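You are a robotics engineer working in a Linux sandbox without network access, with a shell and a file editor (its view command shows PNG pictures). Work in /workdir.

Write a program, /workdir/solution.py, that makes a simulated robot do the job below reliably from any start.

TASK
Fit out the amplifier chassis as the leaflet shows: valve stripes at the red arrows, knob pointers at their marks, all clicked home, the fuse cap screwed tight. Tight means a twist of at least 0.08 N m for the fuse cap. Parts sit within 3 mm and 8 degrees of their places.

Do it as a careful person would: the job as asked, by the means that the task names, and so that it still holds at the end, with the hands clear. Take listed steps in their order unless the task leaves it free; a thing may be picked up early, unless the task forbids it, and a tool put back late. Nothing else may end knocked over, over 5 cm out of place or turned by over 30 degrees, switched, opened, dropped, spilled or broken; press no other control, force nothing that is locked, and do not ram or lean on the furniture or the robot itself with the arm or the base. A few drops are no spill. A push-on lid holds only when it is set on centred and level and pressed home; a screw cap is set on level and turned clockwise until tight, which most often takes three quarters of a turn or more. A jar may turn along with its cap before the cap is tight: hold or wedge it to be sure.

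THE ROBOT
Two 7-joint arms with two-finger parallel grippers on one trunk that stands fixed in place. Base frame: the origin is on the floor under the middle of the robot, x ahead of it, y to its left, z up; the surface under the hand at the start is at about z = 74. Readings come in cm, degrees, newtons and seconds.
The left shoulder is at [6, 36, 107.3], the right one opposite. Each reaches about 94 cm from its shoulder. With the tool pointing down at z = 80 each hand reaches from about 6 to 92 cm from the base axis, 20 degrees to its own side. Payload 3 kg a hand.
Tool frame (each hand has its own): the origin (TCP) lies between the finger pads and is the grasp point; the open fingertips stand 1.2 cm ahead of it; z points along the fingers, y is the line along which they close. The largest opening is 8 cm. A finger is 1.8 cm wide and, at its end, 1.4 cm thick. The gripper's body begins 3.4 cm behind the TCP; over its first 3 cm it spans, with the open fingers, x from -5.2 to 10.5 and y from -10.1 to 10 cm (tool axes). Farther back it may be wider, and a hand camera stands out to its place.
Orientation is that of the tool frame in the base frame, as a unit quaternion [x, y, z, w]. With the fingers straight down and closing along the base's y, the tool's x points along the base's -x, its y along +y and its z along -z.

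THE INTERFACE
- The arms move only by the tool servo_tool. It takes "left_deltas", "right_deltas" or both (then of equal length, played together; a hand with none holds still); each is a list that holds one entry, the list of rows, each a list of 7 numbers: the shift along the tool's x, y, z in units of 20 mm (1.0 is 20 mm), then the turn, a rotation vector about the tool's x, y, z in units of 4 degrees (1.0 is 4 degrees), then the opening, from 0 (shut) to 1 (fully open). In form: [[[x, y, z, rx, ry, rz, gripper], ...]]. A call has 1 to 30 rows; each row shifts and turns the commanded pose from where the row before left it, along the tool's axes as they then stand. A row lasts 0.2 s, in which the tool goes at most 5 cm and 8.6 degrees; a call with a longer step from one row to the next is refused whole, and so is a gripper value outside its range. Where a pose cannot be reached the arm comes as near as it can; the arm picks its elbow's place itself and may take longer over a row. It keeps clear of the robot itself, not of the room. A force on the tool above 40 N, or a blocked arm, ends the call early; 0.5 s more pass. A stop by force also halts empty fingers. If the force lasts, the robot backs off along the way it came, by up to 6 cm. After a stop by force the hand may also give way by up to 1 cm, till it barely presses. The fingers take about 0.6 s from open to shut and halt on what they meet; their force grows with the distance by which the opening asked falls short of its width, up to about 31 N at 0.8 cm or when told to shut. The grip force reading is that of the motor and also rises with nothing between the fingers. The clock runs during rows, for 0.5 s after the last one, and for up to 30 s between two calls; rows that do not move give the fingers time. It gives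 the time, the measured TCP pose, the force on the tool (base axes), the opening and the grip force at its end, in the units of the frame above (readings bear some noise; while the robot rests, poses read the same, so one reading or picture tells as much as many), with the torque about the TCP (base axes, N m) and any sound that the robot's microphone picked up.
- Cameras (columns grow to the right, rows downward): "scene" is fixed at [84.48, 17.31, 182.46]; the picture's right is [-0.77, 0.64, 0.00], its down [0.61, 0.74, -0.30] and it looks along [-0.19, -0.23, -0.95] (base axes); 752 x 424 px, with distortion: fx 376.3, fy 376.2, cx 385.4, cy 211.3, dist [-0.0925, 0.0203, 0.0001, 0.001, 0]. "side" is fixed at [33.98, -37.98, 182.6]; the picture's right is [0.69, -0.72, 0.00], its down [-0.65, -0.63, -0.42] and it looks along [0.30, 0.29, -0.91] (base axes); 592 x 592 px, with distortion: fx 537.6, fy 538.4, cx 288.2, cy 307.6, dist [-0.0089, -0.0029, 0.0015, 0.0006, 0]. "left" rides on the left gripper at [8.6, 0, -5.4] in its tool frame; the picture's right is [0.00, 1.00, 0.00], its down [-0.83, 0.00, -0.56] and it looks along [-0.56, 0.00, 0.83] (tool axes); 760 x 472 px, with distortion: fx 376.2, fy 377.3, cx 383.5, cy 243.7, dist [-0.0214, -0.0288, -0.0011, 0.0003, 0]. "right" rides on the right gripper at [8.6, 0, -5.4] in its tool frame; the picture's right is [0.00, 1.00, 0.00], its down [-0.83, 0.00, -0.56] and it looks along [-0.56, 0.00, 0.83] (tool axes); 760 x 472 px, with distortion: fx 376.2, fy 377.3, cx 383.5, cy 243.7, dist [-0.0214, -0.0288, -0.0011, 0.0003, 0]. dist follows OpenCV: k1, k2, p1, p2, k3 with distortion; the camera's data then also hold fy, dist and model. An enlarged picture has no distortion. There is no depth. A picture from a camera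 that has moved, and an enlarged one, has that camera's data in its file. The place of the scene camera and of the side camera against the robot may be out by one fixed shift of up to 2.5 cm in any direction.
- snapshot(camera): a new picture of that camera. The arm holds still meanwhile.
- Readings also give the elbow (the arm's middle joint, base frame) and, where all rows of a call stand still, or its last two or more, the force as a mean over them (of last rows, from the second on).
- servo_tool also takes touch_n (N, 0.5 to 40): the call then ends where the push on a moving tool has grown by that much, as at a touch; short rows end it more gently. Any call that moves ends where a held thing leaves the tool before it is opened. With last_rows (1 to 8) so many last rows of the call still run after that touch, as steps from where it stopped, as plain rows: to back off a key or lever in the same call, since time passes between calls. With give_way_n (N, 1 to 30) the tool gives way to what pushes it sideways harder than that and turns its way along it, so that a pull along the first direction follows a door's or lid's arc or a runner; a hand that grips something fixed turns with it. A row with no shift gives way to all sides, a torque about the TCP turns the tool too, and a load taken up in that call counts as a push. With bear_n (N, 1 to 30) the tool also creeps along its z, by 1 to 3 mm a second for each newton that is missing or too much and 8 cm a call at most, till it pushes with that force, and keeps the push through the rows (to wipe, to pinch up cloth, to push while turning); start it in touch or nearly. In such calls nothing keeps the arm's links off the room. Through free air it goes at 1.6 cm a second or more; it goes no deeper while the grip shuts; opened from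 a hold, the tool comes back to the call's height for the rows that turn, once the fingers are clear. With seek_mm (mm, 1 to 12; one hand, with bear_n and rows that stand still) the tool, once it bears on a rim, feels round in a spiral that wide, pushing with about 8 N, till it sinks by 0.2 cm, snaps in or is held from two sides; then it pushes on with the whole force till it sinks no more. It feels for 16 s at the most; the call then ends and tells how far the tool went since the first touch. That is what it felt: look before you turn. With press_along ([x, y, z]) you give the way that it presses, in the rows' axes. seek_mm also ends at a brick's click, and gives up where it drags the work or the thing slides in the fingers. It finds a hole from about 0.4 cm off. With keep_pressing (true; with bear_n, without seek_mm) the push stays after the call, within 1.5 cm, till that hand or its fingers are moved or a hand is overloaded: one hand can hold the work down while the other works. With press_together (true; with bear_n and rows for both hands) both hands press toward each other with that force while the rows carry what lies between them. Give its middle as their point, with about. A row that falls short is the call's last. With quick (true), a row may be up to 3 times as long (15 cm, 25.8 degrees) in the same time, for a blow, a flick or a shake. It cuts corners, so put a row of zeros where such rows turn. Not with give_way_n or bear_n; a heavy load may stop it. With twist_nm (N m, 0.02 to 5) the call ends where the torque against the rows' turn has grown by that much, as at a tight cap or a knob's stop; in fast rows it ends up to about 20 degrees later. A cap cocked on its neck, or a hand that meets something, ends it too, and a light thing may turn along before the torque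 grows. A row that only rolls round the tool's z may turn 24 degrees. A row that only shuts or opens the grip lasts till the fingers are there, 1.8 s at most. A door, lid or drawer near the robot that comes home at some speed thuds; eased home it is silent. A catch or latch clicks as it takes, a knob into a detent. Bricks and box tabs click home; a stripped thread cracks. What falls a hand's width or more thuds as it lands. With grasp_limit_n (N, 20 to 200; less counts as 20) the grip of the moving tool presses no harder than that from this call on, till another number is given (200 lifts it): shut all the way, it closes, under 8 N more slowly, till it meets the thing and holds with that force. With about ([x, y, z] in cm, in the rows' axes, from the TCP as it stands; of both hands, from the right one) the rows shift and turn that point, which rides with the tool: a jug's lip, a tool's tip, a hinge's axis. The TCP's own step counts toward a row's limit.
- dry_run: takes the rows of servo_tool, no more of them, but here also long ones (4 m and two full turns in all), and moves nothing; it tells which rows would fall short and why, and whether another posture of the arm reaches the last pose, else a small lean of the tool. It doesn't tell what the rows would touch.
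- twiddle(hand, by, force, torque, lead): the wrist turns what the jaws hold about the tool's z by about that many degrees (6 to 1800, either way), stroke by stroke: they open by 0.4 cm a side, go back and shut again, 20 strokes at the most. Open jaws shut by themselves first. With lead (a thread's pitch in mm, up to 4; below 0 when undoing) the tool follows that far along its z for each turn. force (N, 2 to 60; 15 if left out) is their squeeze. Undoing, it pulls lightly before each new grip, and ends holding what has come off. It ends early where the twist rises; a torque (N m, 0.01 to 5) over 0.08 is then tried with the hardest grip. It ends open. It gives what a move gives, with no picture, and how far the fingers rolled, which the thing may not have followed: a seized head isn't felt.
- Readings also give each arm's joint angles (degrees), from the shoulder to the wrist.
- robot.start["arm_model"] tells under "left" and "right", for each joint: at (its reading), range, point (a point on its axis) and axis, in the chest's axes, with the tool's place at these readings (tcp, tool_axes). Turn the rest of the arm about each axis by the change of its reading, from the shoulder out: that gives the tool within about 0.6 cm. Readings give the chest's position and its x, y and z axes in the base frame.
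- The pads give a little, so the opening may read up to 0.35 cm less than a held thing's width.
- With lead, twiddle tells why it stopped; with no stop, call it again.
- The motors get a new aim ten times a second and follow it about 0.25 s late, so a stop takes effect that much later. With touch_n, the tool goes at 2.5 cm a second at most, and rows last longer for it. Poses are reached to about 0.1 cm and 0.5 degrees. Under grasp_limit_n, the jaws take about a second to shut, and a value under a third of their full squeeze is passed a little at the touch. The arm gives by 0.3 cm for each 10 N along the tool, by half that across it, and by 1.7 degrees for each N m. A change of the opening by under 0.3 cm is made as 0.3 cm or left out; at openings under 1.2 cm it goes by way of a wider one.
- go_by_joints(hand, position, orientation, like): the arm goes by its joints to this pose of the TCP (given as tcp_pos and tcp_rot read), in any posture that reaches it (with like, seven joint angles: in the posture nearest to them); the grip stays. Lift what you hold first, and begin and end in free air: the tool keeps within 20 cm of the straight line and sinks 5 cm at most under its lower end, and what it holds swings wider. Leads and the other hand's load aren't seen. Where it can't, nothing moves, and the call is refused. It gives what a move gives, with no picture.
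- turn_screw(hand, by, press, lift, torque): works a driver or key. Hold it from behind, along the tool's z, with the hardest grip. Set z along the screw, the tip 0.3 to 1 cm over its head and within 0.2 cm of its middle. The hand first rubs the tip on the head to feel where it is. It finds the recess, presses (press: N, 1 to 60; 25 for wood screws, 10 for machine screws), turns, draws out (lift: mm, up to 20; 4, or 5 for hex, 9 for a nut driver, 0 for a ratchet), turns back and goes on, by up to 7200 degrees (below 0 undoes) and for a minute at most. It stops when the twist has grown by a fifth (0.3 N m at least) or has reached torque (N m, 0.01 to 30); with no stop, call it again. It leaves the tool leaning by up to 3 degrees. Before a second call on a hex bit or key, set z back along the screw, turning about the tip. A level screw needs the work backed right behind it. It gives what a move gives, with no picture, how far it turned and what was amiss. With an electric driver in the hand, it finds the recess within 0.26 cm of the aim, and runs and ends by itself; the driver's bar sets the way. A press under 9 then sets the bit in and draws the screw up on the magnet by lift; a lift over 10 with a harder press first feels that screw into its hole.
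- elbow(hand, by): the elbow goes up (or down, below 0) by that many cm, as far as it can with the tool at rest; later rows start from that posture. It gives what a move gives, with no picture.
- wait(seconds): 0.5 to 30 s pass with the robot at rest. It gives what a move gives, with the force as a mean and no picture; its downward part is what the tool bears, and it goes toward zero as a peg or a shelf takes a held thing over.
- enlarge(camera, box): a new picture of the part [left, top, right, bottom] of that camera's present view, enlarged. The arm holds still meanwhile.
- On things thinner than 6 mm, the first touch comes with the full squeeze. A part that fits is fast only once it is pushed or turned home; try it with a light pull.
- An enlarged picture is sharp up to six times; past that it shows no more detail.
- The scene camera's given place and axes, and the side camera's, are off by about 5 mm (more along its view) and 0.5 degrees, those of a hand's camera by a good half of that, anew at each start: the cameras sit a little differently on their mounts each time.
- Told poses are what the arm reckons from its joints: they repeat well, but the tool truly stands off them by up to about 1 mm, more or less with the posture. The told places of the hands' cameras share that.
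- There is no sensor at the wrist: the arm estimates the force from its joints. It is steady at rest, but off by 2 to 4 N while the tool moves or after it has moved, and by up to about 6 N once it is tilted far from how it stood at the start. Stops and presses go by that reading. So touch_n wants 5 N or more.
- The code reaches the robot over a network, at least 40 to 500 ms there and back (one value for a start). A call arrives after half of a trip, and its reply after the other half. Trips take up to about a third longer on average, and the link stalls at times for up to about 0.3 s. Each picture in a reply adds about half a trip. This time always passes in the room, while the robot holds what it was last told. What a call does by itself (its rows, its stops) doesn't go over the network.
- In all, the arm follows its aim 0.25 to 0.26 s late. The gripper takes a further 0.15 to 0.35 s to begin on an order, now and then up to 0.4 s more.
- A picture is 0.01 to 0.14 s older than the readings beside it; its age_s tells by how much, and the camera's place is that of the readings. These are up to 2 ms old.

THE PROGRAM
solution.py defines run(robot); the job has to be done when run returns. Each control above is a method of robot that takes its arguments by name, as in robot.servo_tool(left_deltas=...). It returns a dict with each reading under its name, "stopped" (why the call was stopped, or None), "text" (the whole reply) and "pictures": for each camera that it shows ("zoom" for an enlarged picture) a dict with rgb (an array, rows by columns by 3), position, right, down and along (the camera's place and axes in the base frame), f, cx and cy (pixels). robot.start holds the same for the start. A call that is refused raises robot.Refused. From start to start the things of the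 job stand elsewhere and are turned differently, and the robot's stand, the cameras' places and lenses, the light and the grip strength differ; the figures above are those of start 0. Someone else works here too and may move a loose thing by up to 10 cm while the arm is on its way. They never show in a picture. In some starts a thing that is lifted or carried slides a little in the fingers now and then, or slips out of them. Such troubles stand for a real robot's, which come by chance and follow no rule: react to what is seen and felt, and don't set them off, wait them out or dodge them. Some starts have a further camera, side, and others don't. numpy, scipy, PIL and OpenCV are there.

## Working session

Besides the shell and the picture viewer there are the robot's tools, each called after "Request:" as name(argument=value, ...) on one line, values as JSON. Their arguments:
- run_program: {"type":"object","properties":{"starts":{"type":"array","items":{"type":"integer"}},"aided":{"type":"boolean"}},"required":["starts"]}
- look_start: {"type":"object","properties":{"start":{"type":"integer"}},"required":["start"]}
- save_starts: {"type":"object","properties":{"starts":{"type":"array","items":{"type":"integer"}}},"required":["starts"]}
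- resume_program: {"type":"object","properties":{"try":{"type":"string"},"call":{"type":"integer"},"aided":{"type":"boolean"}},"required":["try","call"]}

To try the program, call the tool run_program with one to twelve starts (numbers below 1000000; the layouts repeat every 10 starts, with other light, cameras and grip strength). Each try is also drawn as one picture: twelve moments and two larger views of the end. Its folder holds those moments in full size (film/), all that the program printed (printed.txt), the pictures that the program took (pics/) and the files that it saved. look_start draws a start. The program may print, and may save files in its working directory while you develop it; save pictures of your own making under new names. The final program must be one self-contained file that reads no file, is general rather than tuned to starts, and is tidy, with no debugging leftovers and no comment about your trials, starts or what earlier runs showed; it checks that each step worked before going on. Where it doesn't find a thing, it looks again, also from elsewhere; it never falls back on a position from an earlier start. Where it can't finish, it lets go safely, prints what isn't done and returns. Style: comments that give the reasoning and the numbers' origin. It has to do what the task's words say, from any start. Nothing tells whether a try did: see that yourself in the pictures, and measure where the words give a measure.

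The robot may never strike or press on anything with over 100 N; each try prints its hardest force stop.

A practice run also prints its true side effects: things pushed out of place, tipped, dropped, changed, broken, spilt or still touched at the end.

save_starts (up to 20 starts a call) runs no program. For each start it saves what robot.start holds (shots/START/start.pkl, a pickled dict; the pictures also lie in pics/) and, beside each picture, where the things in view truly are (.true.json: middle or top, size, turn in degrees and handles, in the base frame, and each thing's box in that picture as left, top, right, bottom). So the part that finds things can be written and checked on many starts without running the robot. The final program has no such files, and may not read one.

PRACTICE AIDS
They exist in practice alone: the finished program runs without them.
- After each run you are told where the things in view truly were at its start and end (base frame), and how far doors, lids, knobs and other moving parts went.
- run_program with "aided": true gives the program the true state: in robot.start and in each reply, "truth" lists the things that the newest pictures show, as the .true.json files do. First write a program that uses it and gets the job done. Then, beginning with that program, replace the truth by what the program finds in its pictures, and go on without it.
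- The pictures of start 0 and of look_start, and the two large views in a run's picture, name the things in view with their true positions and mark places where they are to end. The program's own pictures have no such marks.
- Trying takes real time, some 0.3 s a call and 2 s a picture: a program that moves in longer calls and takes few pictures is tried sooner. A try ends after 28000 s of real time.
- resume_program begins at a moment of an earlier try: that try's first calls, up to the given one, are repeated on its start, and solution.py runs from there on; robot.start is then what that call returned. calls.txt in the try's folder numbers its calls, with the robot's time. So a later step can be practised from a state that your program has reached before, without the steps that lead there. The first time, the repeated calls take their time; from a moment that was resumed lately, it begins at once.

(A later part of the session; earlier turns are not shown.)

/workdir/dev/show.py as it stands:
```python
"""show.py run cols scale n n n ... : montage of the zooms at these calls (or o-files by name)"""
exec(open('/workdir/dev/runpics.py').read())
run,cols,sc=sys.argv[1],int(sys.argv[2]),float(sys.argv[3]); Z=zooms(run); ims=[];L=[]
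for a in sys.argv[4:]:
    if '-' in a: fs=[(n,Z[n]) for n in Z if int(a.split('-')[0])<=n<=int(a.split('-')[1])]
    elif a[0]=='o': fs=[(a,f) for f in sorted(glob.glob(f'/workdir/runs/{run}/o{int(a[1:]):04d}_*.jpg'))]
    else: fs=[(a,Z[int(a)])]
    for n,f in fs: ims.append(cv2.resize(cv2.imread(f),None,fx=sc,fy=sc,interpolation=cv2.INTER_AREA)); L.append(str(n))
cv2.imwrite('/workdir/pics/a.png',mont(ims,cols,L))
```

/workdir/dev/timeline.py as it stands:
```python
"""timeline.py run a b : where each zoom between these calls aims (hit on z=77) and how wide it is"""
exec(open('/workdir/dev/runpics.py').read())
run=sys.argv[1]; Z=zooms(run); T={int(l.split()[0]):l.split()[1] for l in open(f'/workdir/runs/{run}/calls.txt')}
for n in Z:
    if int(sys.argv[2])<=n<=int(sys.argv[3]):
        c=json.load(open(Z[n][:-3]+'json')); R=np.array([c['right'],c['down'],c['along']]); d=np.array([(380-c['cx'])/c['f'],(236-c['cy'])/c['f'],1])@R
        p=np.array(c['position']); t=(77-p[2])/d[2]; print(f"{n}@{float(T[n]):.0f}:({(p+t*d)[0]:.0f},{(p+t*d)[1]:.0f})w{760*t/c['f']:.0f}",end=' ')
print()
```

Request:
run_program(starts=[110,111,112,113,114])

```text
start 110: the program ran to its end; ended at 2432 s after 956 calls; force stops 0; side effects: none; picture: runs/037_start110/film.png
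truly, at the start (base frame, cm): amplifier chassis middle [66.5, -1.0, 80.1], turned -90.0 degrees; glass fuse middle [66.0, -40.0, 76.4], turned -90.0 degrees; small valve middle [66.0, 36.0, 78.1], turned -90.0 degrees; screening can middle [71.1, -24.3, 76.2], turned 157.0 degrees; small valve middle [66.0, 29.0, 78.1], turned -90.0 degrees; screening can middle [76.5, -31.0, 78.0], turned -90.0 degrees; small valve middle [70.2, 23.6, 75.8], turned 166.0 degrees; screening can middle [78.9, -23.8, 76.2], turned 80.0 degrees; output valve middle [75.0, 29.0, 79.7], turned -65.0 degrees; output valve middle [79.9, 22.2, 76.3], turned -140.0 degrees; rectifier valve middle [75.0, 36.0, 78.9], turned -55.0 degrees; filter capacitor middle [66.5, -24.5, 77.7], turned -90.0 degrees; filter capacitor middle [40.0, -26.4, 75.8], turned 17.0 degrees; red pointer knob middle [53.6, -35.0, 75.7], turned -40.0 degrees; blue pointer knob middle [51.7, 22.4, 75.7], turned 109.0 degrees; green pointer knob middle [53.7, 38.5, 75.7], turned 49.0 degrees
truly, at the end (base frame, cm): amplifier chassis middle [66.5, -1.0, 80.1], turned -90.0 degrees; glass fuse middle [58.8, -14.5, 81.0], turned 90.0 degrees; small valve middle [64.6, 11.5, 82.5], turned -180.0 degrees; screening can middle [64.7, -0.5, 82.7], turned 130.0 degrees; small valve middle [64.6, 5.5, 82.5], turned 51.0 degrees; screening can middle [64.7, 11.5, 82.7], turned 10.0 degrees; small valve middle [64.7, -0.5, 82.5], turned -124.0 degrees; screening can middle [64.7, 5.5, 82.7], turned 170.0 degrees; output valve middle [72.0, 11.5, 84.3], turned -91.0 degrees; output valve middle [72.0, 5.0, 84.3], turned -90.0 degrees; rectifier valve middle [72.0, -1.5, 83.5], turned -90.0 degrees; filter capacitor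 middle [64.6, -6.9, 82.3], turned -90.0 degrees; filter capacitor middle [64.7, -13.3, 82.3], turned 59.0 degrees; red pointer knob middle [59.2, 12.0, 80.6], turned -89.0 degrees; blue pointer knob middle [59.2, 6.7, 80.6], turned -90.0 degrees; green pointer knob middle [59.2, 1.4, 80.6], turned -90.0 degrees
Trouble: the blue knob didn't go into its seat.

start 111: the program ran to its end; ended at 2633 s after 909 calls; force stops 0; side effects: none; picture: runs/037_start111/film.png
truly, at the start (base frame, cm): amplifier chassis middle [66.5, -11.0, 80.1], turned -90.0 degrees; glass fuse middle [66.0, -50.0, 76.4], turned -90.0 degrees; small valve middle [66.0, 26.0, 78.1], turned -90.0 degrees; screening can middle [80.2, -33.0, 76.2], turned 49.0 degrees; small valve middle [66.0, 19.0, 78.1], turned -90.0 degrees; screening can middle [74.3, -39.2, 76.2], turned -29.0 degrees; small valve middle [62.8, 8.8, 76.8], turned 30.0 degrees; screening can middle [76.5, -48.0, 78.0], turned -90.0 degrees; output valve middle [75.0, 19.0, 79.7], turned -65.0 degrees; output valve middle [66.7, 13.8, 77.5], turned 85.0 degrees; rectifier valve middle [75.0, 26.0, 78.9], turned -55.0 degrees; filter capacitor middle [52.2, -33.2, 76.5], turned 101.0 degrees; filter capacitor middle [65.3, -37.2, 76.6], turned 27.0 degrees; red pointer knob middle [47.0, -40.4, 74.9], turned 179.0 degrees; blue pointer knob middle [51.6, 12.9, 75.7], turned 89.0 degrees; green pointer knob middle [50.7, 28.6, 75.7], turned -120.0 degrees
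truly, at the end (base frame, cm): amplifier chassis middle [66.4, -11.0, 80.1], turned -90.0 degrees; glass fuse middle [58.8, -24.5, 81.0], turned -90.0 degrees; small valve middle [64.6, -4.5, 82.4], turned 50.0 degrees; screening can middle [64.6, -10.5, 82.7], turned -34.0 degrees; small valve middle [64.6, 1.6, 82.5], turned -30.0 degrees; screening can middle [64.7, -4.5, 82.7], turned 99.0 degrees; small valve middle [64.6, -10.4, 82.5], turned 36.0 degrees; screening can middle [64.7, 1.5, 82.7], turned -89.0 degrees; output valve middle [72.0, 1.6, 84.3], turned -91.0 degrees; output valve middle [72.0, -5.0, 84.3], turned -91.0 degrees; rectifier valve middle [72.0, -11.4, 83.5], turned -91.0 degrees; filter capacitor middle [64.6, -23.4, 82.3], turned -50.0 degrees; filter capacitor middle [64.6, -16.8, 82.3], turned 159.0 degrees; red pointer knob middle [59.2, 2.0, 80.6], turned -90.0 degrees; blue pointer knob middle [59.2, -3.2, 80.6], turned -91.0 degrees; green pointer knob middle [59.1, -8.6, 80.6], turned -90.0 degrees
Trouble: the rectifier valve slipped out of the fingers.
Trouble: the fuse cap isn't where it was.
Trouble: the fuse cap slipped out of the fingers.
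Trouble: the yellow knob has turned so far in the fingers that the hand has no room.

start 112: the program ran to its end; ended at 2428 s after 904 calls; force stops 0; side effects: none; picture: runs/037_start112/film.png
truly, at the start (base frame, cm): amplifier chassis middle [71.5, -1.0, 80.1], turned -90.0 degrees; glass fuse middle [71.0, -40.0, 76.4], turned -90.0 degrees; small valve middle [71.0, 36.0, 78.1], turned -90.0 degrees; screening can middle [75.6, -28.8, 76.2], turned 173.0 degrees; small valve middle [71.0, 29.0, 78.1], turned -90.0 degrees; screening can middle [85.4, -28.2, 76.2], turned 10.0 degrees; small valve middle [62.7, 24.9, 75.8], turned 131.0 degrees; screening can middle [81.5, -38.0, 78.0], turned -90.0 degrees; output valve middle [80.0, 29.0, 79.7], turned -65.0 degrees; output valve middle [71.8, 21.7, 77.5], turned 107.0 degrees; rectifier valve middle [80.0, 36.0, 78.9], turned -55.0 degrees; filter capacitor middle [52.3, -21.1, 75.7], turned 121.0 degrees; filter capacitor middle [66.6, -21.2, 76.6], turned 93.0 degrees; red pointer knob middle [53.3, -33.5, 75.1], turned 96.0 degrees; blue pointer knob middle [56.3, 19.8, 75.7], turned 50.0 degrees; green pointer knob middle [60.7, 33.8, 75.7], turned 28.0 degrees
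truly, at the end (base frame, cm): amplifier chassis middle [71.5, -1.0, 80.1], turned -90.0 degrees; glass fuse middle [63.9, -14.5, 81.0], turned 92.0 degrees; small valve middle [69.7, 11.5, 82.5], turned -90.0 degrees; screening can middle [69.7, 5.5, 82.7], turned -66.0 degrees; small valve middle [69.7, 5.5, 82.5], turned -140.0 degrees; screening can middle [69.7, -0.5, 82.7], turned 87.0 degrees; small valve middle [69.7, -0.5, 82.5], turned -138.0 degrees; screening can middle [69.7, 11.5, 82.7], turned -90.0 degrees; output valve middle [77.0, 11.6, 84.3], turned -90.0 degrees; output valve middle [77.0, 5.0, 84.3], turned -90.0 degrees; rectifier valve middle [77.1, -1.4, 83.5], turned -91.0 degrees; filter capacitor middle [69.7, -6.7, 82.3], turned -118.0 degrees; filter capacitor middle [69.6, -13.4, 82.3], turned -7.0 degrees; red pointer knob middle [64.2, 12.0, 80.6], turned -90.0 degrees; blue pointer knob middle [64.2, 6.7, 80.6], turned -90.0 degrees; green pointer knob middle [64.2, 1.4, 80.6], turned -91.0 degrees
Trouble: the green knob has turned so far in the fingers that the hand has no room.
Trouble: the yellow knob has turned so far in the fingers that the hand has no room.

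start 113: the program ran to its end; ended at 2266 s after 842 calls; force stops 0; side effects: none; picture: runs/037_start113/film.png
truly, at the start (base frame, cm): amplifier chassis middle [76.5, -1.0, 80.1], turned -90.0 degrees; glass fuse middle [76.0, -40.0, 76.4], turned -90.0 degrees; small valve middle [76.0, 36.0, 78.1], turned -90.0 degrees; screening can middle [80.9, -26.2, 76.2], turned -21.0 degrees; small valve middle [76.0, 29.0, 78.1], turned -90.0 degrees; screening can middle [86.5, -31.0, 78.0], turned -90.0 degrees; small valve middle [80.2, 24.5, 75.8], turned 89.0 degrees; screening can middle [86.5, -38.0, 78.0], turned -90.0 degrees; output valve middle [85.0, 29.0, 79.7], turned -65.0 degrees; output valve middle [89.8, 23.1, 76.3], turned -87.0 degrees; rectifier valve middle [85.0, 36.0, 78.9], turned -55.0 degrees; filter capacitor middle [73.3, -23.5, 76.5], turned 49.0 degrees; filter capacitor middle [67.4, -24.1, 76.5], turned -5.0 degrees; red pointer knob middle [68.9, -36.7, 75.7], turned 161.0 degrees; blue pointer knob middle [67.0, 22.0, 75.7], turned -115.0 degrees; green pointer knob middle [65.3, 39.3, 75.7], turned -107.0 degrees
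truly, at the end (base frame, cm): amplifier chassis middle [76.5, -1.0, 80.1], turned -90.0 degrees; glass fuse middle [68.9, -14.6, 81.0], turned -150.0 degrees; small valve middle [74.7, 11.5, 82.4], turned 170.0 degrees; screening can middle [74.7, -0.5, 82.7], turned -158.0 degrees; small valve middle [74.7, 5.5, 82.5], turned -110.0 degrees; screening can middle [74.7, 5.5, 82.7], turned -60.0 degrees; small valve middle [74.7, -0.5, 82.5], turned 87.0 degrees; screening can middle [74.7, 11.5, 82.7], turned -101.0 degrees; output valve middle [82.0, 11.5, 84.3], turned -91.0 degrees; output valve middle [82.0, 5.0, 84.3], turned -91.0 degrees; rectifier valve middle [82.0, -1.5, 83.5], turned -91.0 degrees; filter capacitor middle [74.6, -13.4, 82.3], turned -5.0 degrees; filter capacitor middle [74.6, -6.9, 82.3], turned 53.0 degrees; red pointer knob middle [69.2, 12.0, 80.6], turned -90.0 degrees; blue pointer knob middle [69.2, 6.7, 80.6], turned -89.0 degrees; green pointer knob middle [69.2, 1.4, 80.6], turned -90.0 degrees
Trouble: the right arm doesn't reach [75. -1. 86.].
Trouble: the small valve slipped out of the fingers.
Trouble: the screening can slipped out of the fingers.
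Trouble: the filter capacitor slipped out of the fingers.

start 114: the program ran to its end; ended at 1967 s after 761 calls; force stops 0; side effects: none; picture: runs/037_start114/film.png
truly, at the start (base frame, cm): amplifier chassis middle [76.5, -11.0, 80.1], turned -90.0 degrees; glass fuse middle [76.0, -50.0, 76.4], turned -90.0 degrees; small valve middle [76.0, 26.0, 78.1], turned -90.0 degrees; screening can middle [87.6, -36.7, 76.2], turned -55.0 degrees; small valve middle [76.0, 19.0, 78.1], turned -90.0 degrees; screening can middle [82.8, -37.2, 76.2], turned -9.0 degrees; small valve middle [76.0, 12.0, 78.1], turned -90.0 degrees; screening can middle [86.5, -48.0, 78.0], turned -90.0 degrees; output valve middle [85.0, 19.0, 79.7], turned -65.0 degrees; output valve middle [85.0, 12.0, 79.7], turned -110.0 degrees; rectifier valve middle [85.0, 26.0, 78.9], turned -55.0 degrees; filter capacitor middle [73.7, -35.6, 76.6], turned 57.0 degrees; filter capacitor middle [76.5, -42.0, 77.7], turned -90.0 degrees; red pointer knob middle [61.1, -44.8, 75.7], turned 143.0 degrees; blue pointer knob middle [53.0, 13.7, 74.9], turned 166.0 degrees; green pointer knob middle [59.5, 26.3, 75.3], turned 151.0 degrees
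truly, at the end (base frame, cm): amplifier chassis middle [76.5, -11.0, 80.1], turned -90.0 degrees; glass fuse middle [68.9, -24.4, 81.0], turned -91.0 degrees; small valve middle [74.7, -4.5, 82.4], turned -130.0 degrees; screening can middle [74.7, -10.5, 82.7], turned 140.0 degrees; small valve middle [74.6, 1.5, 82.5], turned -79.0 degrees; screening can middle [74.7, -4.5, 82.7], turned -104.0 degrees; small valve middle [74.7, -10.5, 82.4], turned 10.0 degrees; screening can middle [74.7, 1.5, 82.7], turned -108.0 degrees; output valve middle [82.0, 1.5, 84.3], turned -91.0 degrees; output valve middle [82.0, -4.9, 84.3], turned -91.0 degrees; rectifier valve middle [82.0, -11.5, 83.5], turned -90.0 degrees; filter capacitor middle [74.7, -23.4, 82.3], turned 85.0 degrees; filter capacitor middle [74.6, -16.8, 82.3], turned 160.0 degrees; red pointer knob middle [69.2, 2.0, 80.6], turned -90.0 degrees; blue pointer knob middle [69.2, -3.3, 80.6], turned -90.0 degrees; green pointer knob middle [69.2, -8.6, 80.6], turned -90.0 degrees
Trouble: the screening can isn't where it was.
```

```bash
cd /workdir && export OMP_NUM_THREADS=1 && A="037_start110:66.5:-1 037_start111:66.4:-11 037_start112:71.5:-1 037_start113:76.5:-1 037_start114:76.5:-11"; python3 dev/endcheck.py $A; python3 dev/endmeasure.py $A; for r in 110 111 112 113 114; do echo $r; grep -n twiddle runs/037_start$r/calls.txt | awk '{print $2}' | tr '\n' ' '; echo; done
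```

```text
037_start110
   fuse cap: 
   red knob: 
   blue knob: dz -0.04 +0deg (0.93); dz -0.01 +0deg (0.96)
   green knob: dz -0.01 +0deg (0.96); dz +0.09 -0deg (0.97)
   yellow knob: dz +0.12 +0deg (0.97); dz -0.06 +0deg (0.96)
   white knob: dz -0.05 +0deg (0.97); dz +0.10 +0deg (0.88)
037_start111
   fuse cap: dz +0.18 (0.59)
   red knob: 
   blue knob: dz +0.07 -1deg (0.85); dz +0.13 -1deg (0.85)
   green knob: dz +0.10 -0deg (0.89); dz +0.13 +0deg (0.83)
   yellow knob: dz +0.06 +0deg (0.87); dz -0.01 +0deg (0.90)
   white knob: dz +0.01 -0deg (0.83); dz +0.10 -0deg (0.84)
037_start112
   fuse cap: 
   red knob: 
   blue knob: dz +0.04 +0deg (0.83); dz -0.08 +0deg (0.94)
   green knob: dz -0.05 -0deg (0.98); dz -0.08 -0deg (0.98)
   yellow knob: dz -0.04 +0deg (0.98); dz -0.06 +0deg (0.98)
   white knob: dz +0.10 +1deg (0.94); dz -0.03 +1deg (0.89)
037_start113
   fuse cap: dz -0.31 (0.37)
   red knob: dz -0.02 -0deg (0.98); dz +0.09 -0deg (0.96)
   blue knob: dz -0.07 +1deg (0.93); dz -0.05 +0deg (0.94)
   green knob: dz -0.04 +0deg (0.96); dz -0.02 +0deg (0.95)
   yellow knob: dz +0.07 -1deg (0.95); dz +0.10 -0deg (0.91)
   white knob: dz +0.09 -1deg (0.93); dz -0.09 -0deg (0.88)
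037_start114
   fuse cap: dz +0.09 (0.52)
   red knob: dz +0.06 +0deg (0.92)
   blue knob: dz +0.02 -0deg (0.91); dz -0.07 -0deg (0.92)
   green knob: dz -0.10 +0deg (0.95); dz +0.01 +0deg (0.94)
   yellow knob: dz -0.01 -0deg (0.95); dz -0.05 -0deg (0.96)
   white knob: dz -0.04 +0deg (0.86); dz -0.09 +0deg (0.89)
110
1514.5 1523.0 1531.5 1539.7 1548.2 1556.7 1565.2 1573.7 1582.2 1590.7 1599.2 1607.6 1616.1 1624.6 1633.1 1649.0 1662.4 
111
1842.6 1851.5 1860.5 1869.4 1878.3 1887.7 1896.6 1905.4 1914.2 1923.1 1932.0 1941.2 1950.1 1959.4 1968.3 1977.8 1993.2 2008.3 
112
1557.7 1566.1 1574.5 1583.0 1591.4 1599.8 1608.2 1616.7 1625.5 1633.9 1642.3 1650.7 1659.2 1667.6 1676.0 1684.4 1698.7 1712.3 
113
1695.7 1704.2 1712.7 1721.2 1729.7 1738.2 1746.7 1754.9 1763.3 1771.8 1780.4 1788.9 1797.3 1805.8 1815.0 1831.1 1844.5 
114
1295.6 1304.0 1312.3 1320.5 1329.0 1337.1 1345.3 1353.5 1361.6 1369.8 1378.0 1386.1 1394.3 1402.8 1411.0 1426.9 1441.4 
```

View /workdir/pics/end.png

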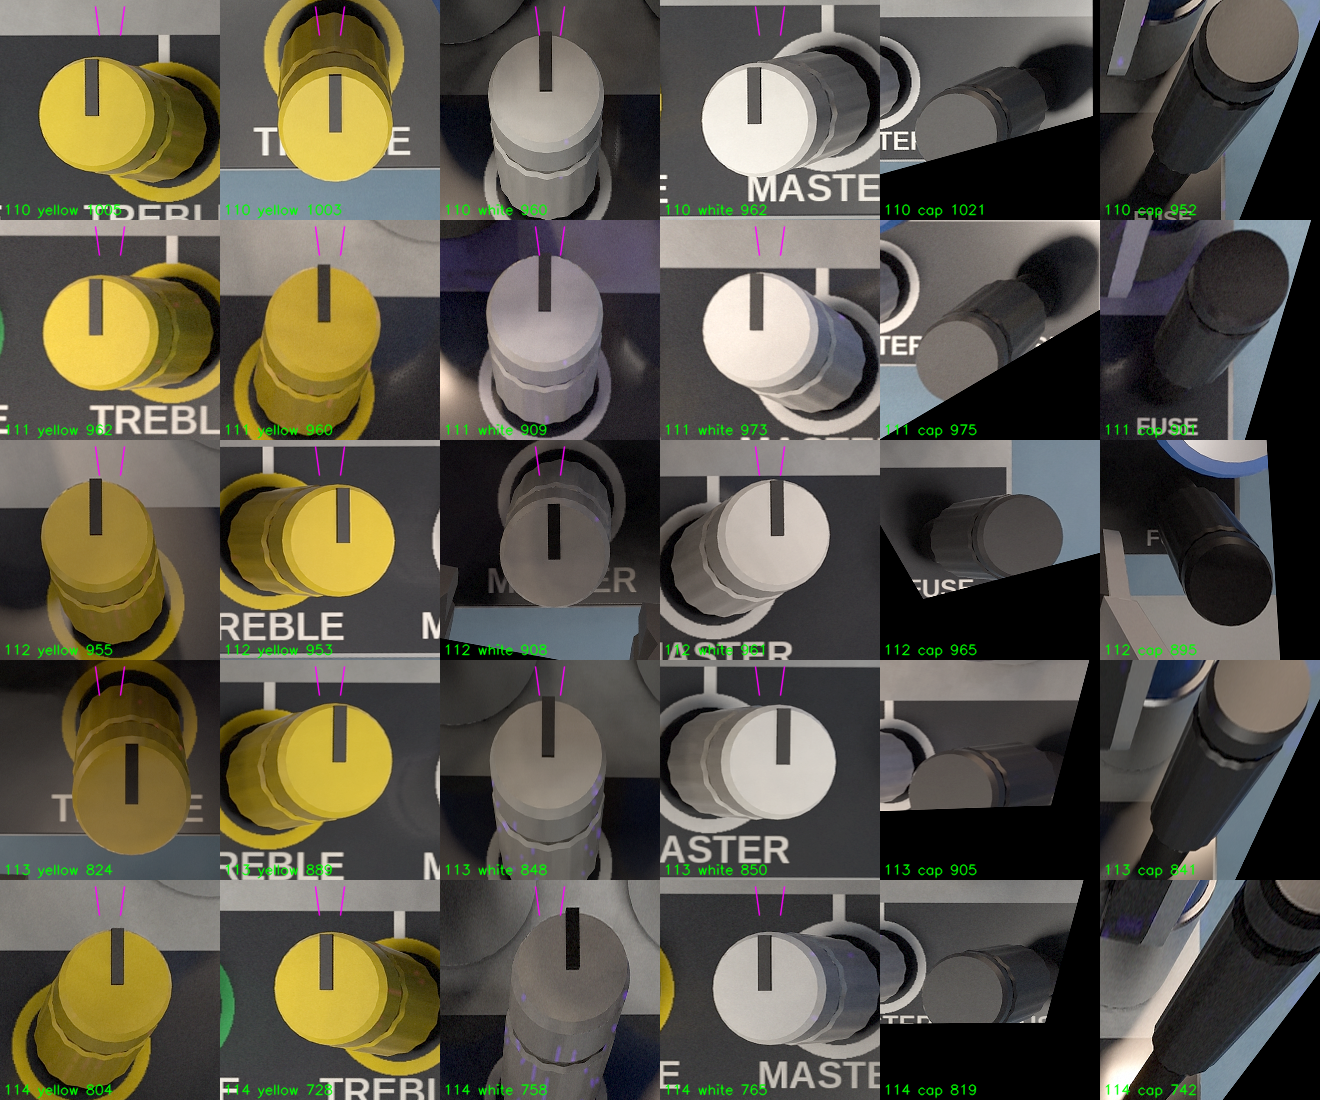

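```bash
cd /workdir && export OMP_NUM_THREADS=1 && sed -n '1,3p' runs/037_start112/calls.txt; awk '$2>1700' runs/037_start112/calls.txt | awk '{printf "%s:%s:%s ", $1,$2,$3}' | head -c 6000; echo; python3 dev/timeline.py 037_start112 690 860
```

```text
1 4.9 s servo_tool
2 8.1 s servo_tool
3 8.1 s enlarge
616:1712.3:s 617:1713.1:s 618:1714.2:s 619:1715.6:s 620:1722.7:s 621:1723.8:s 622:1723.8:s 623:1730.4:s 624:1730.4:s 625:1738.1:s 626:1738.2:s 627:1739.0:s 628:1741.8:s 629:1743.5:s 630:1744.8:s 631:1749.1:s 632:1749.1:s 633:1754.5:s 634:1755.7:s 635:1757.0:s 636:1764.0:s 637:1764.8:s 638:1764.8:s 639:1771.7:s 640:1774.3:s 641:1780.8:s 642:1782.4:s 643:1782.4:s 644:1792.8:s 645:1794.1:s 646:1794.2:s 647:1795.0:s 648:1797.8:s 649:1799.6:s 650:1801.0:s 651:1806.1:s 652:1806.1:s 653:1811.5:s 654:1812.6:s 655:1814.0:s 656:1817.3:s 657:1817.3:s 658:1822.2:s 659:1822.3:s 660:1829.9:s 661:1832.5:s 662:1839.0:s 663:1841.4:s 664:1841.4:s 665:1842.3:s 666:1845.0:s 667:1846.2:s 668:1847.6:s 669:1850.8:s 670:1855.2:s 671:1861.9:s 672:1864.2:s 673:1865.8:s 674:1865.8:s 675:1867.0:s 676:1870.3:s 677:1874.4:s 678:1875.8:s 679:1877.0:s 680:1878.3:s 681:1878.3:s 682:1883.8:s 683:1883.9:s 684:1887.3:s 685:1887.3:s 686:1894.2:s 687:1896.8:s 688:1897.5:s 689:1904.2:s 690:1910.8:s 691:1912.3:s 692:1912.4:s 693:1920.1:s 694:1920.1:s 695:1921.0:s 696:1923.7:s 697:1924.7:s 698:1926.0:s 699:1932.7:s 700:1932.8:s 701:1933.8:s 702:1937.9:s 703:1941.8:s 704:1943.2:s 705:1944.7:s 706:1946.0:s 707:1946.1:s 708:1951.5:s 709:1951.6:s 710:1956.7:s 711:1956.7:s 712:1962.2:s 713:1962.2:s 714:1968.6:s 715:1968.6:s 716:1969.5:s 717:1972.2:s 718:1973.4:s 719:1974.8:s 720:1980.6:s 721:1980.7:s 722:1987.7:s 723:1987.7:s 724:1993.3:s 725:1994.5:s 726:1995.8:s 727:2000.7:s 728:2000.8:s 729:2006.3:s 730:2006.3:s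 731:2013.9:s 732:2013.9:s 733:2014.8:s 734:2017.4:s 735:2018.5:s 736:2019.9:s 737:2025.8:s 738:2025.8:s 739:2026.9:s 740:2030.9:s 741:2035.0:s 742:2036.4:s 743:2038.0:s 744:2039.3:s 745:2039.4:s 746:2045.2:s 747:2045.3:s 748:2052.6:s 749:2053.3:s 750:2054.9:s 751:2059.8:s 752:2059.9:s 753:2065.4:s 754:2065.4:s 755:2074.1:s 756:2075.6:s 757:2075.6:s 758:2076.5:s 759:2079.2:s 760:2080.9:s 761:2082.3:s 762:2087.8:s 763:2087.8:s 764:2093.7:s 765:2094.9:s 766:2096.2:s 767:2103.3:s 768:2107.5:s 769:2107.5:s 770:2113.0:s 771:2113.0:s 772:2118.1:s 773:2118.1:s 774:2119.0:s 775:2121.7:s 776:2122.9:s 777:2124.2:s 778:2130.9:s 779:2132.5:s 780:2132.5:s 781:2139.5:s 782:2139.6:s 783:2145.3:s 784:2146.5:s 785:2147.9:s 786:2152.8:s 787:2152.8:s 788:2158.3:s 789:2158.3:s 790:2165.9:s 791:2168.4:s 792:2175.2:s 793:2176.5:s 794:2176.6:s 795:2177.4:s 796:2180.0:s 797:2181.1:s 798:2182.5:s 799:2189.1:s 800:2191.7:s 801:2191.7:s 802:2192.8:s 803:2195.1:s 804:2196.1:s 805:2196.8:s 806:2198.8:s 807:2199.8:s 808:2200.5:s 809:2204.6:s 810:2208.5:s 811:2209.9:s 812:2212.2:s 813:2213.5:s 814:2213.6:s 815:2218.8:s 816:2218.9:s 817:2224.9:s 818:2225.0:s 819:2229.9:s 820:2229.9:s 821:2238.6:s 822:2242.8:s 823:2242.8:s 824:2243.7:s 825:2246.4:s 826:2247.4:s 827:2248.7:s 828:2255.4:s 829:2260.4:s 830:2260.4:s 831:2261.6:s 832:2264.2:s 833:2265.2:s 834:2265.9:s 835:2268.5:s 836:2269.5:s 837:2270.2:s 838:2274.2:s 839:2278.2:s 840:2279.5:s 841:2280.7:s 842:2282.0:s 843:2282.1:s 844:2287.9:s 845:2288.0:s 846:2292.1:s 847:2292.1:s 848:2297.6:s 849:2297.6:s 850:2300.8:s 851:2300.8:s 852:2306.6:s 853:2306.6:s 854:2313.2:s 855:2313.2:s 856:2317.9:s 857:2318.0:s 858:2324.0:s 859:2324.0:s 860:2330.7:s 861:2330.8:s 862:2333.4:s 863:2333.5:s 864:2339.5:s 865:2339.6:s 866:2342.3:s 867:2342.4:s 868:2347.9:s 869:2347.9:s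 870:2350.8:s 871:2350.9:s 872:2356.2:s 873:2356.2:s 874:2359.6:s 875:2359.6:s 876:2365.1:s 877:2365.1:s 878:2369.0:s 879:2369.1:s 880:2374.9:s 881:2375.0:s 882:2377.6:s 883:2377.6:s 884:2381.9:s 885:2381.9:s 886:2385.2:s 887:2385.3:s 888:2391.3:s 889:2391.4:s 890:2393.9:s 891:2393.9:s 892:2399.0:s 893:2399.1:s 894:2401.8:s 895:2401.8:s 896:2406.7:s 897:2406.7:s 898:2411.9:s 899:2411.9:s 900:2417.0:s 901:2417.0:s 902:2424.0:s 903:2426.3:s 904:2427.9:s 
692@1912:(57,20)w9 694@1920:(56,20)w7 700@1933:(62,6)w23 707@1946:(62,6)w10 709@1952:(65,4)w12 711@1957:(60,35)w9 713@1962:(62,34)w9 715@1969:(60,35)w7 721@1981:(62,1)w23 723@1988:(48,3)w12 728@2001:(50,3)w9 730@2006:(52,1)w9 732@2014:(49,3)w6 738@2026:(62,1)w23 745@2039:(62,2)w10 747@2045:(65,-1)w12 752@2060:(55,-29)w9 754@2065:(56,-27)w9 757@2076:(54,-27)w7 763@2088:(63,-30)w15 769@2108:(65,-32)w9 771@2113:(63,-32)w9 773@2118:(63,-32)w7 780@2132:(62,-4)w23 782@2140:(48,-5)w12 787@2153:(50,-5)w9 789@2158:(51,-3)w9 794@2177:(49,-4)w6 801@2192:(61,-4)w23 814@2214:(62,-4)w10 816@2219:(64,-6)w12 818@2225:(46,30)w9 820@2230:(47,29)w9 823@2243:(45,27)w6 830@2260:(63,-9)w22 843@2282:(62,-9)w10 845@2288:(64,-12)w12 847@2292:(64,10)w12 849@2298:(62,12)w12 851@2301:(74,12)w24 853@2307:(78,8)w25 855@2313:(80,14)w25 857@2318:(82,10)w25 859@2324:(69,8)w20 
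```

```bash
cd /workdir && export OMP_NUM_THREADS=1 && python3 dev/show.py 037_start112 4 0.5 711 713 715 721 723 728 732 738 769 771 773 780 782 787 794 801
```

```text
(no output)
```

View /workdir/pics/a.png

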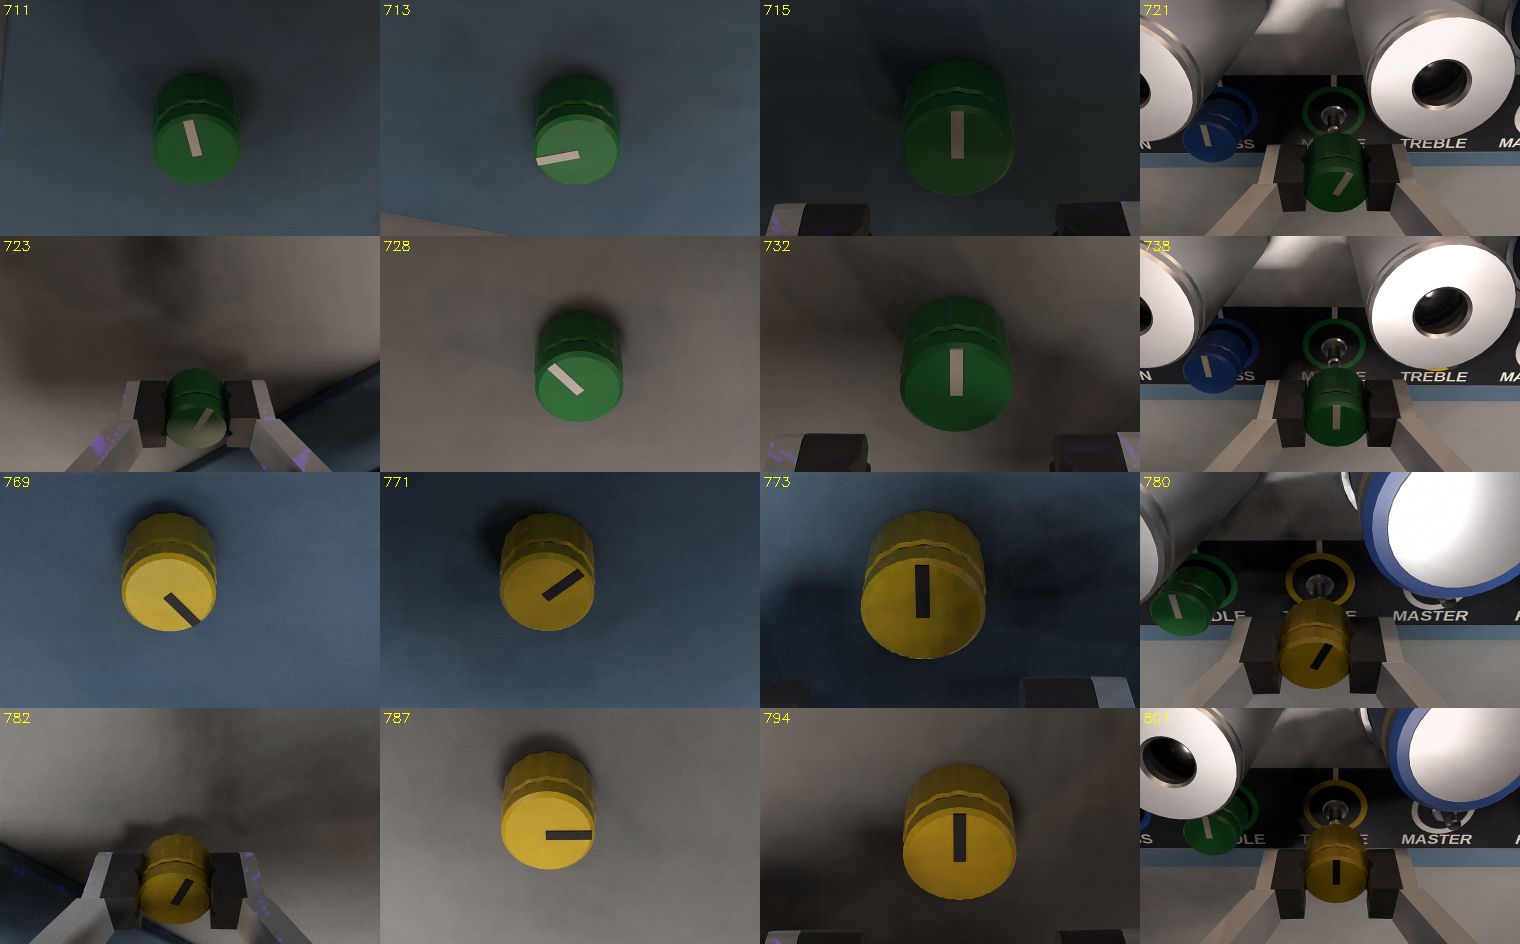

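```bash
cd /workdir && export OMP_NUM_THREADS=1 && python3 dev/timeline.py 037_start110 620 860; awk '$1>640 && $1<830' runs/037_start110/calls.txt | awk '{printf "%s:%d%s ", $1,$2,($4=="enlarge"?"E":"")}'
```

```text
625@1715:(62,12)w11 627@1721:(58,15)w12 632@1737:(52,23)w9 634@1742:(52,22)w9 637@1753:(51,23)w7 644@1769:(57,8)w23 670@1803:(57,8)w23 696@1837:(57,8)w23 722@1871:(57,8)w23 749@1912:(43,-2)w12 754@1925:(46,-2)w9 756@1931:(46,-4)w9 761@1949:(44,-3)w6 768@1964:(57,7)w23 775@1978:(57,6)w10 777@1984:(59,9)w12 781@1997:(53,39)w9 783@2002:(54,39)w9 785@2009:(53,39)w7 791@2022:(57,2)w23 807@2048:(57,2)w10 809@2054:(60,-1)w12 813@2068:(59,-22)w9 815@2074:(60,-21)w9 818@2088:(59,-21)w7 825@2105:(46,-15)w13 830@2118:(46,-14)w9 832@2123:(46,-13)w9 837@2142:(45,-12)w6 843@2152:(56,-4)w23 850@2166:(57,-4)w10 852@2172:(60,-6)w12 854@2178:(50,32)w9 856@2184:(51,31)w9 859@2196:(48,31)w7 
641:1759 642:1766 643:1768 644:1769E 645:1770 646:1772 647:1773 648:1773 649:1776 650:1777 651:1778 652:1780 653:1781 654:1782 655:1784 656:1785 657:1786 658:1788 659:1789 660:1789 661:1792 662:1793 663:1793 664:1795 665:1796 666:1797 667:1799 668:1800 669:1802 670:1802E 671:1803 672:1805 673:1806 674:1807 675:1809 676:1810 677:1811 678:1813 679:1814 680:1815 681:1818 682:1820 683:1820 684:1822 685:1823 686:1824 687:1826 688:1827 689:1828 690:1831 691:1831 692:1832 693:1834 694:1835 695:1837 696:1837E 697:1838 698:1840 699:1841 700:1842 701:1844 702:1845 703:1846 704:1848 705:1849 706:1850 707:1852 708:1853 709:1854 710:1856 711:1857 712:1858 713:1860 714:1861 715:1862 716:1864 717:1865 718:1866 719:1868 720:1869 721:1871 722:1871E 723:1872 724:1874 725:1875 726:1876 727:1878 728:1879 729:1880 730:1882 731:1883 732:1884 733:1886 734:1887 735:1888 736:1890 737:1891 738:1892 739:1894 740:1895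 741:1896 742:1898 743:1899 744:1900 745:1902 746:1903 747:1910 748:1911 749:1911E 750:1917 751:1918 752:1919 753:1925 754:1925E 755:1930 756:1930E 757:1938 758:1941 759:1948 760:1949 761:1949E 762:1950 763:1952 764:1953 765:1955 766:1961 767:1964 768:1964E 769:1965 770:1969 771:1973 772:1975 773:1976 774:1978 775:1978E 776:1983 777:1983E 778:1991 779:1992 780:1997 781:1997E 782:2002 783:2002E 784:2009 785:2009E 786:2010 787:2012 788:2014 789:2015 790:2022 791:2022E 792:2023 793:2025 794:2026 795:2027 796:2029 797:2030 798:2031 799:2033 800:2034 801:2035 802:2039 803:2043 804:2044 805:2046 806:2048 807:2048E 808:2054 809:2054E 810:2061 811:2063 812:2068 813:2068E 814:2073 815:2073E 816:2082 817:2087 818:2087E 819:2088 820:2091 821:2093 822:2094 823:2101 824:2105 825:2105E 826:2111 827:2112 828:2114 829:2118 
```

```bash
cd /workdir && export OMP_NUM_THREADS=1 && python3 dev/show.py 037_start110 3 0.66 632 634 637 644 670 722 749 761 768
```

```text
(no output)
```

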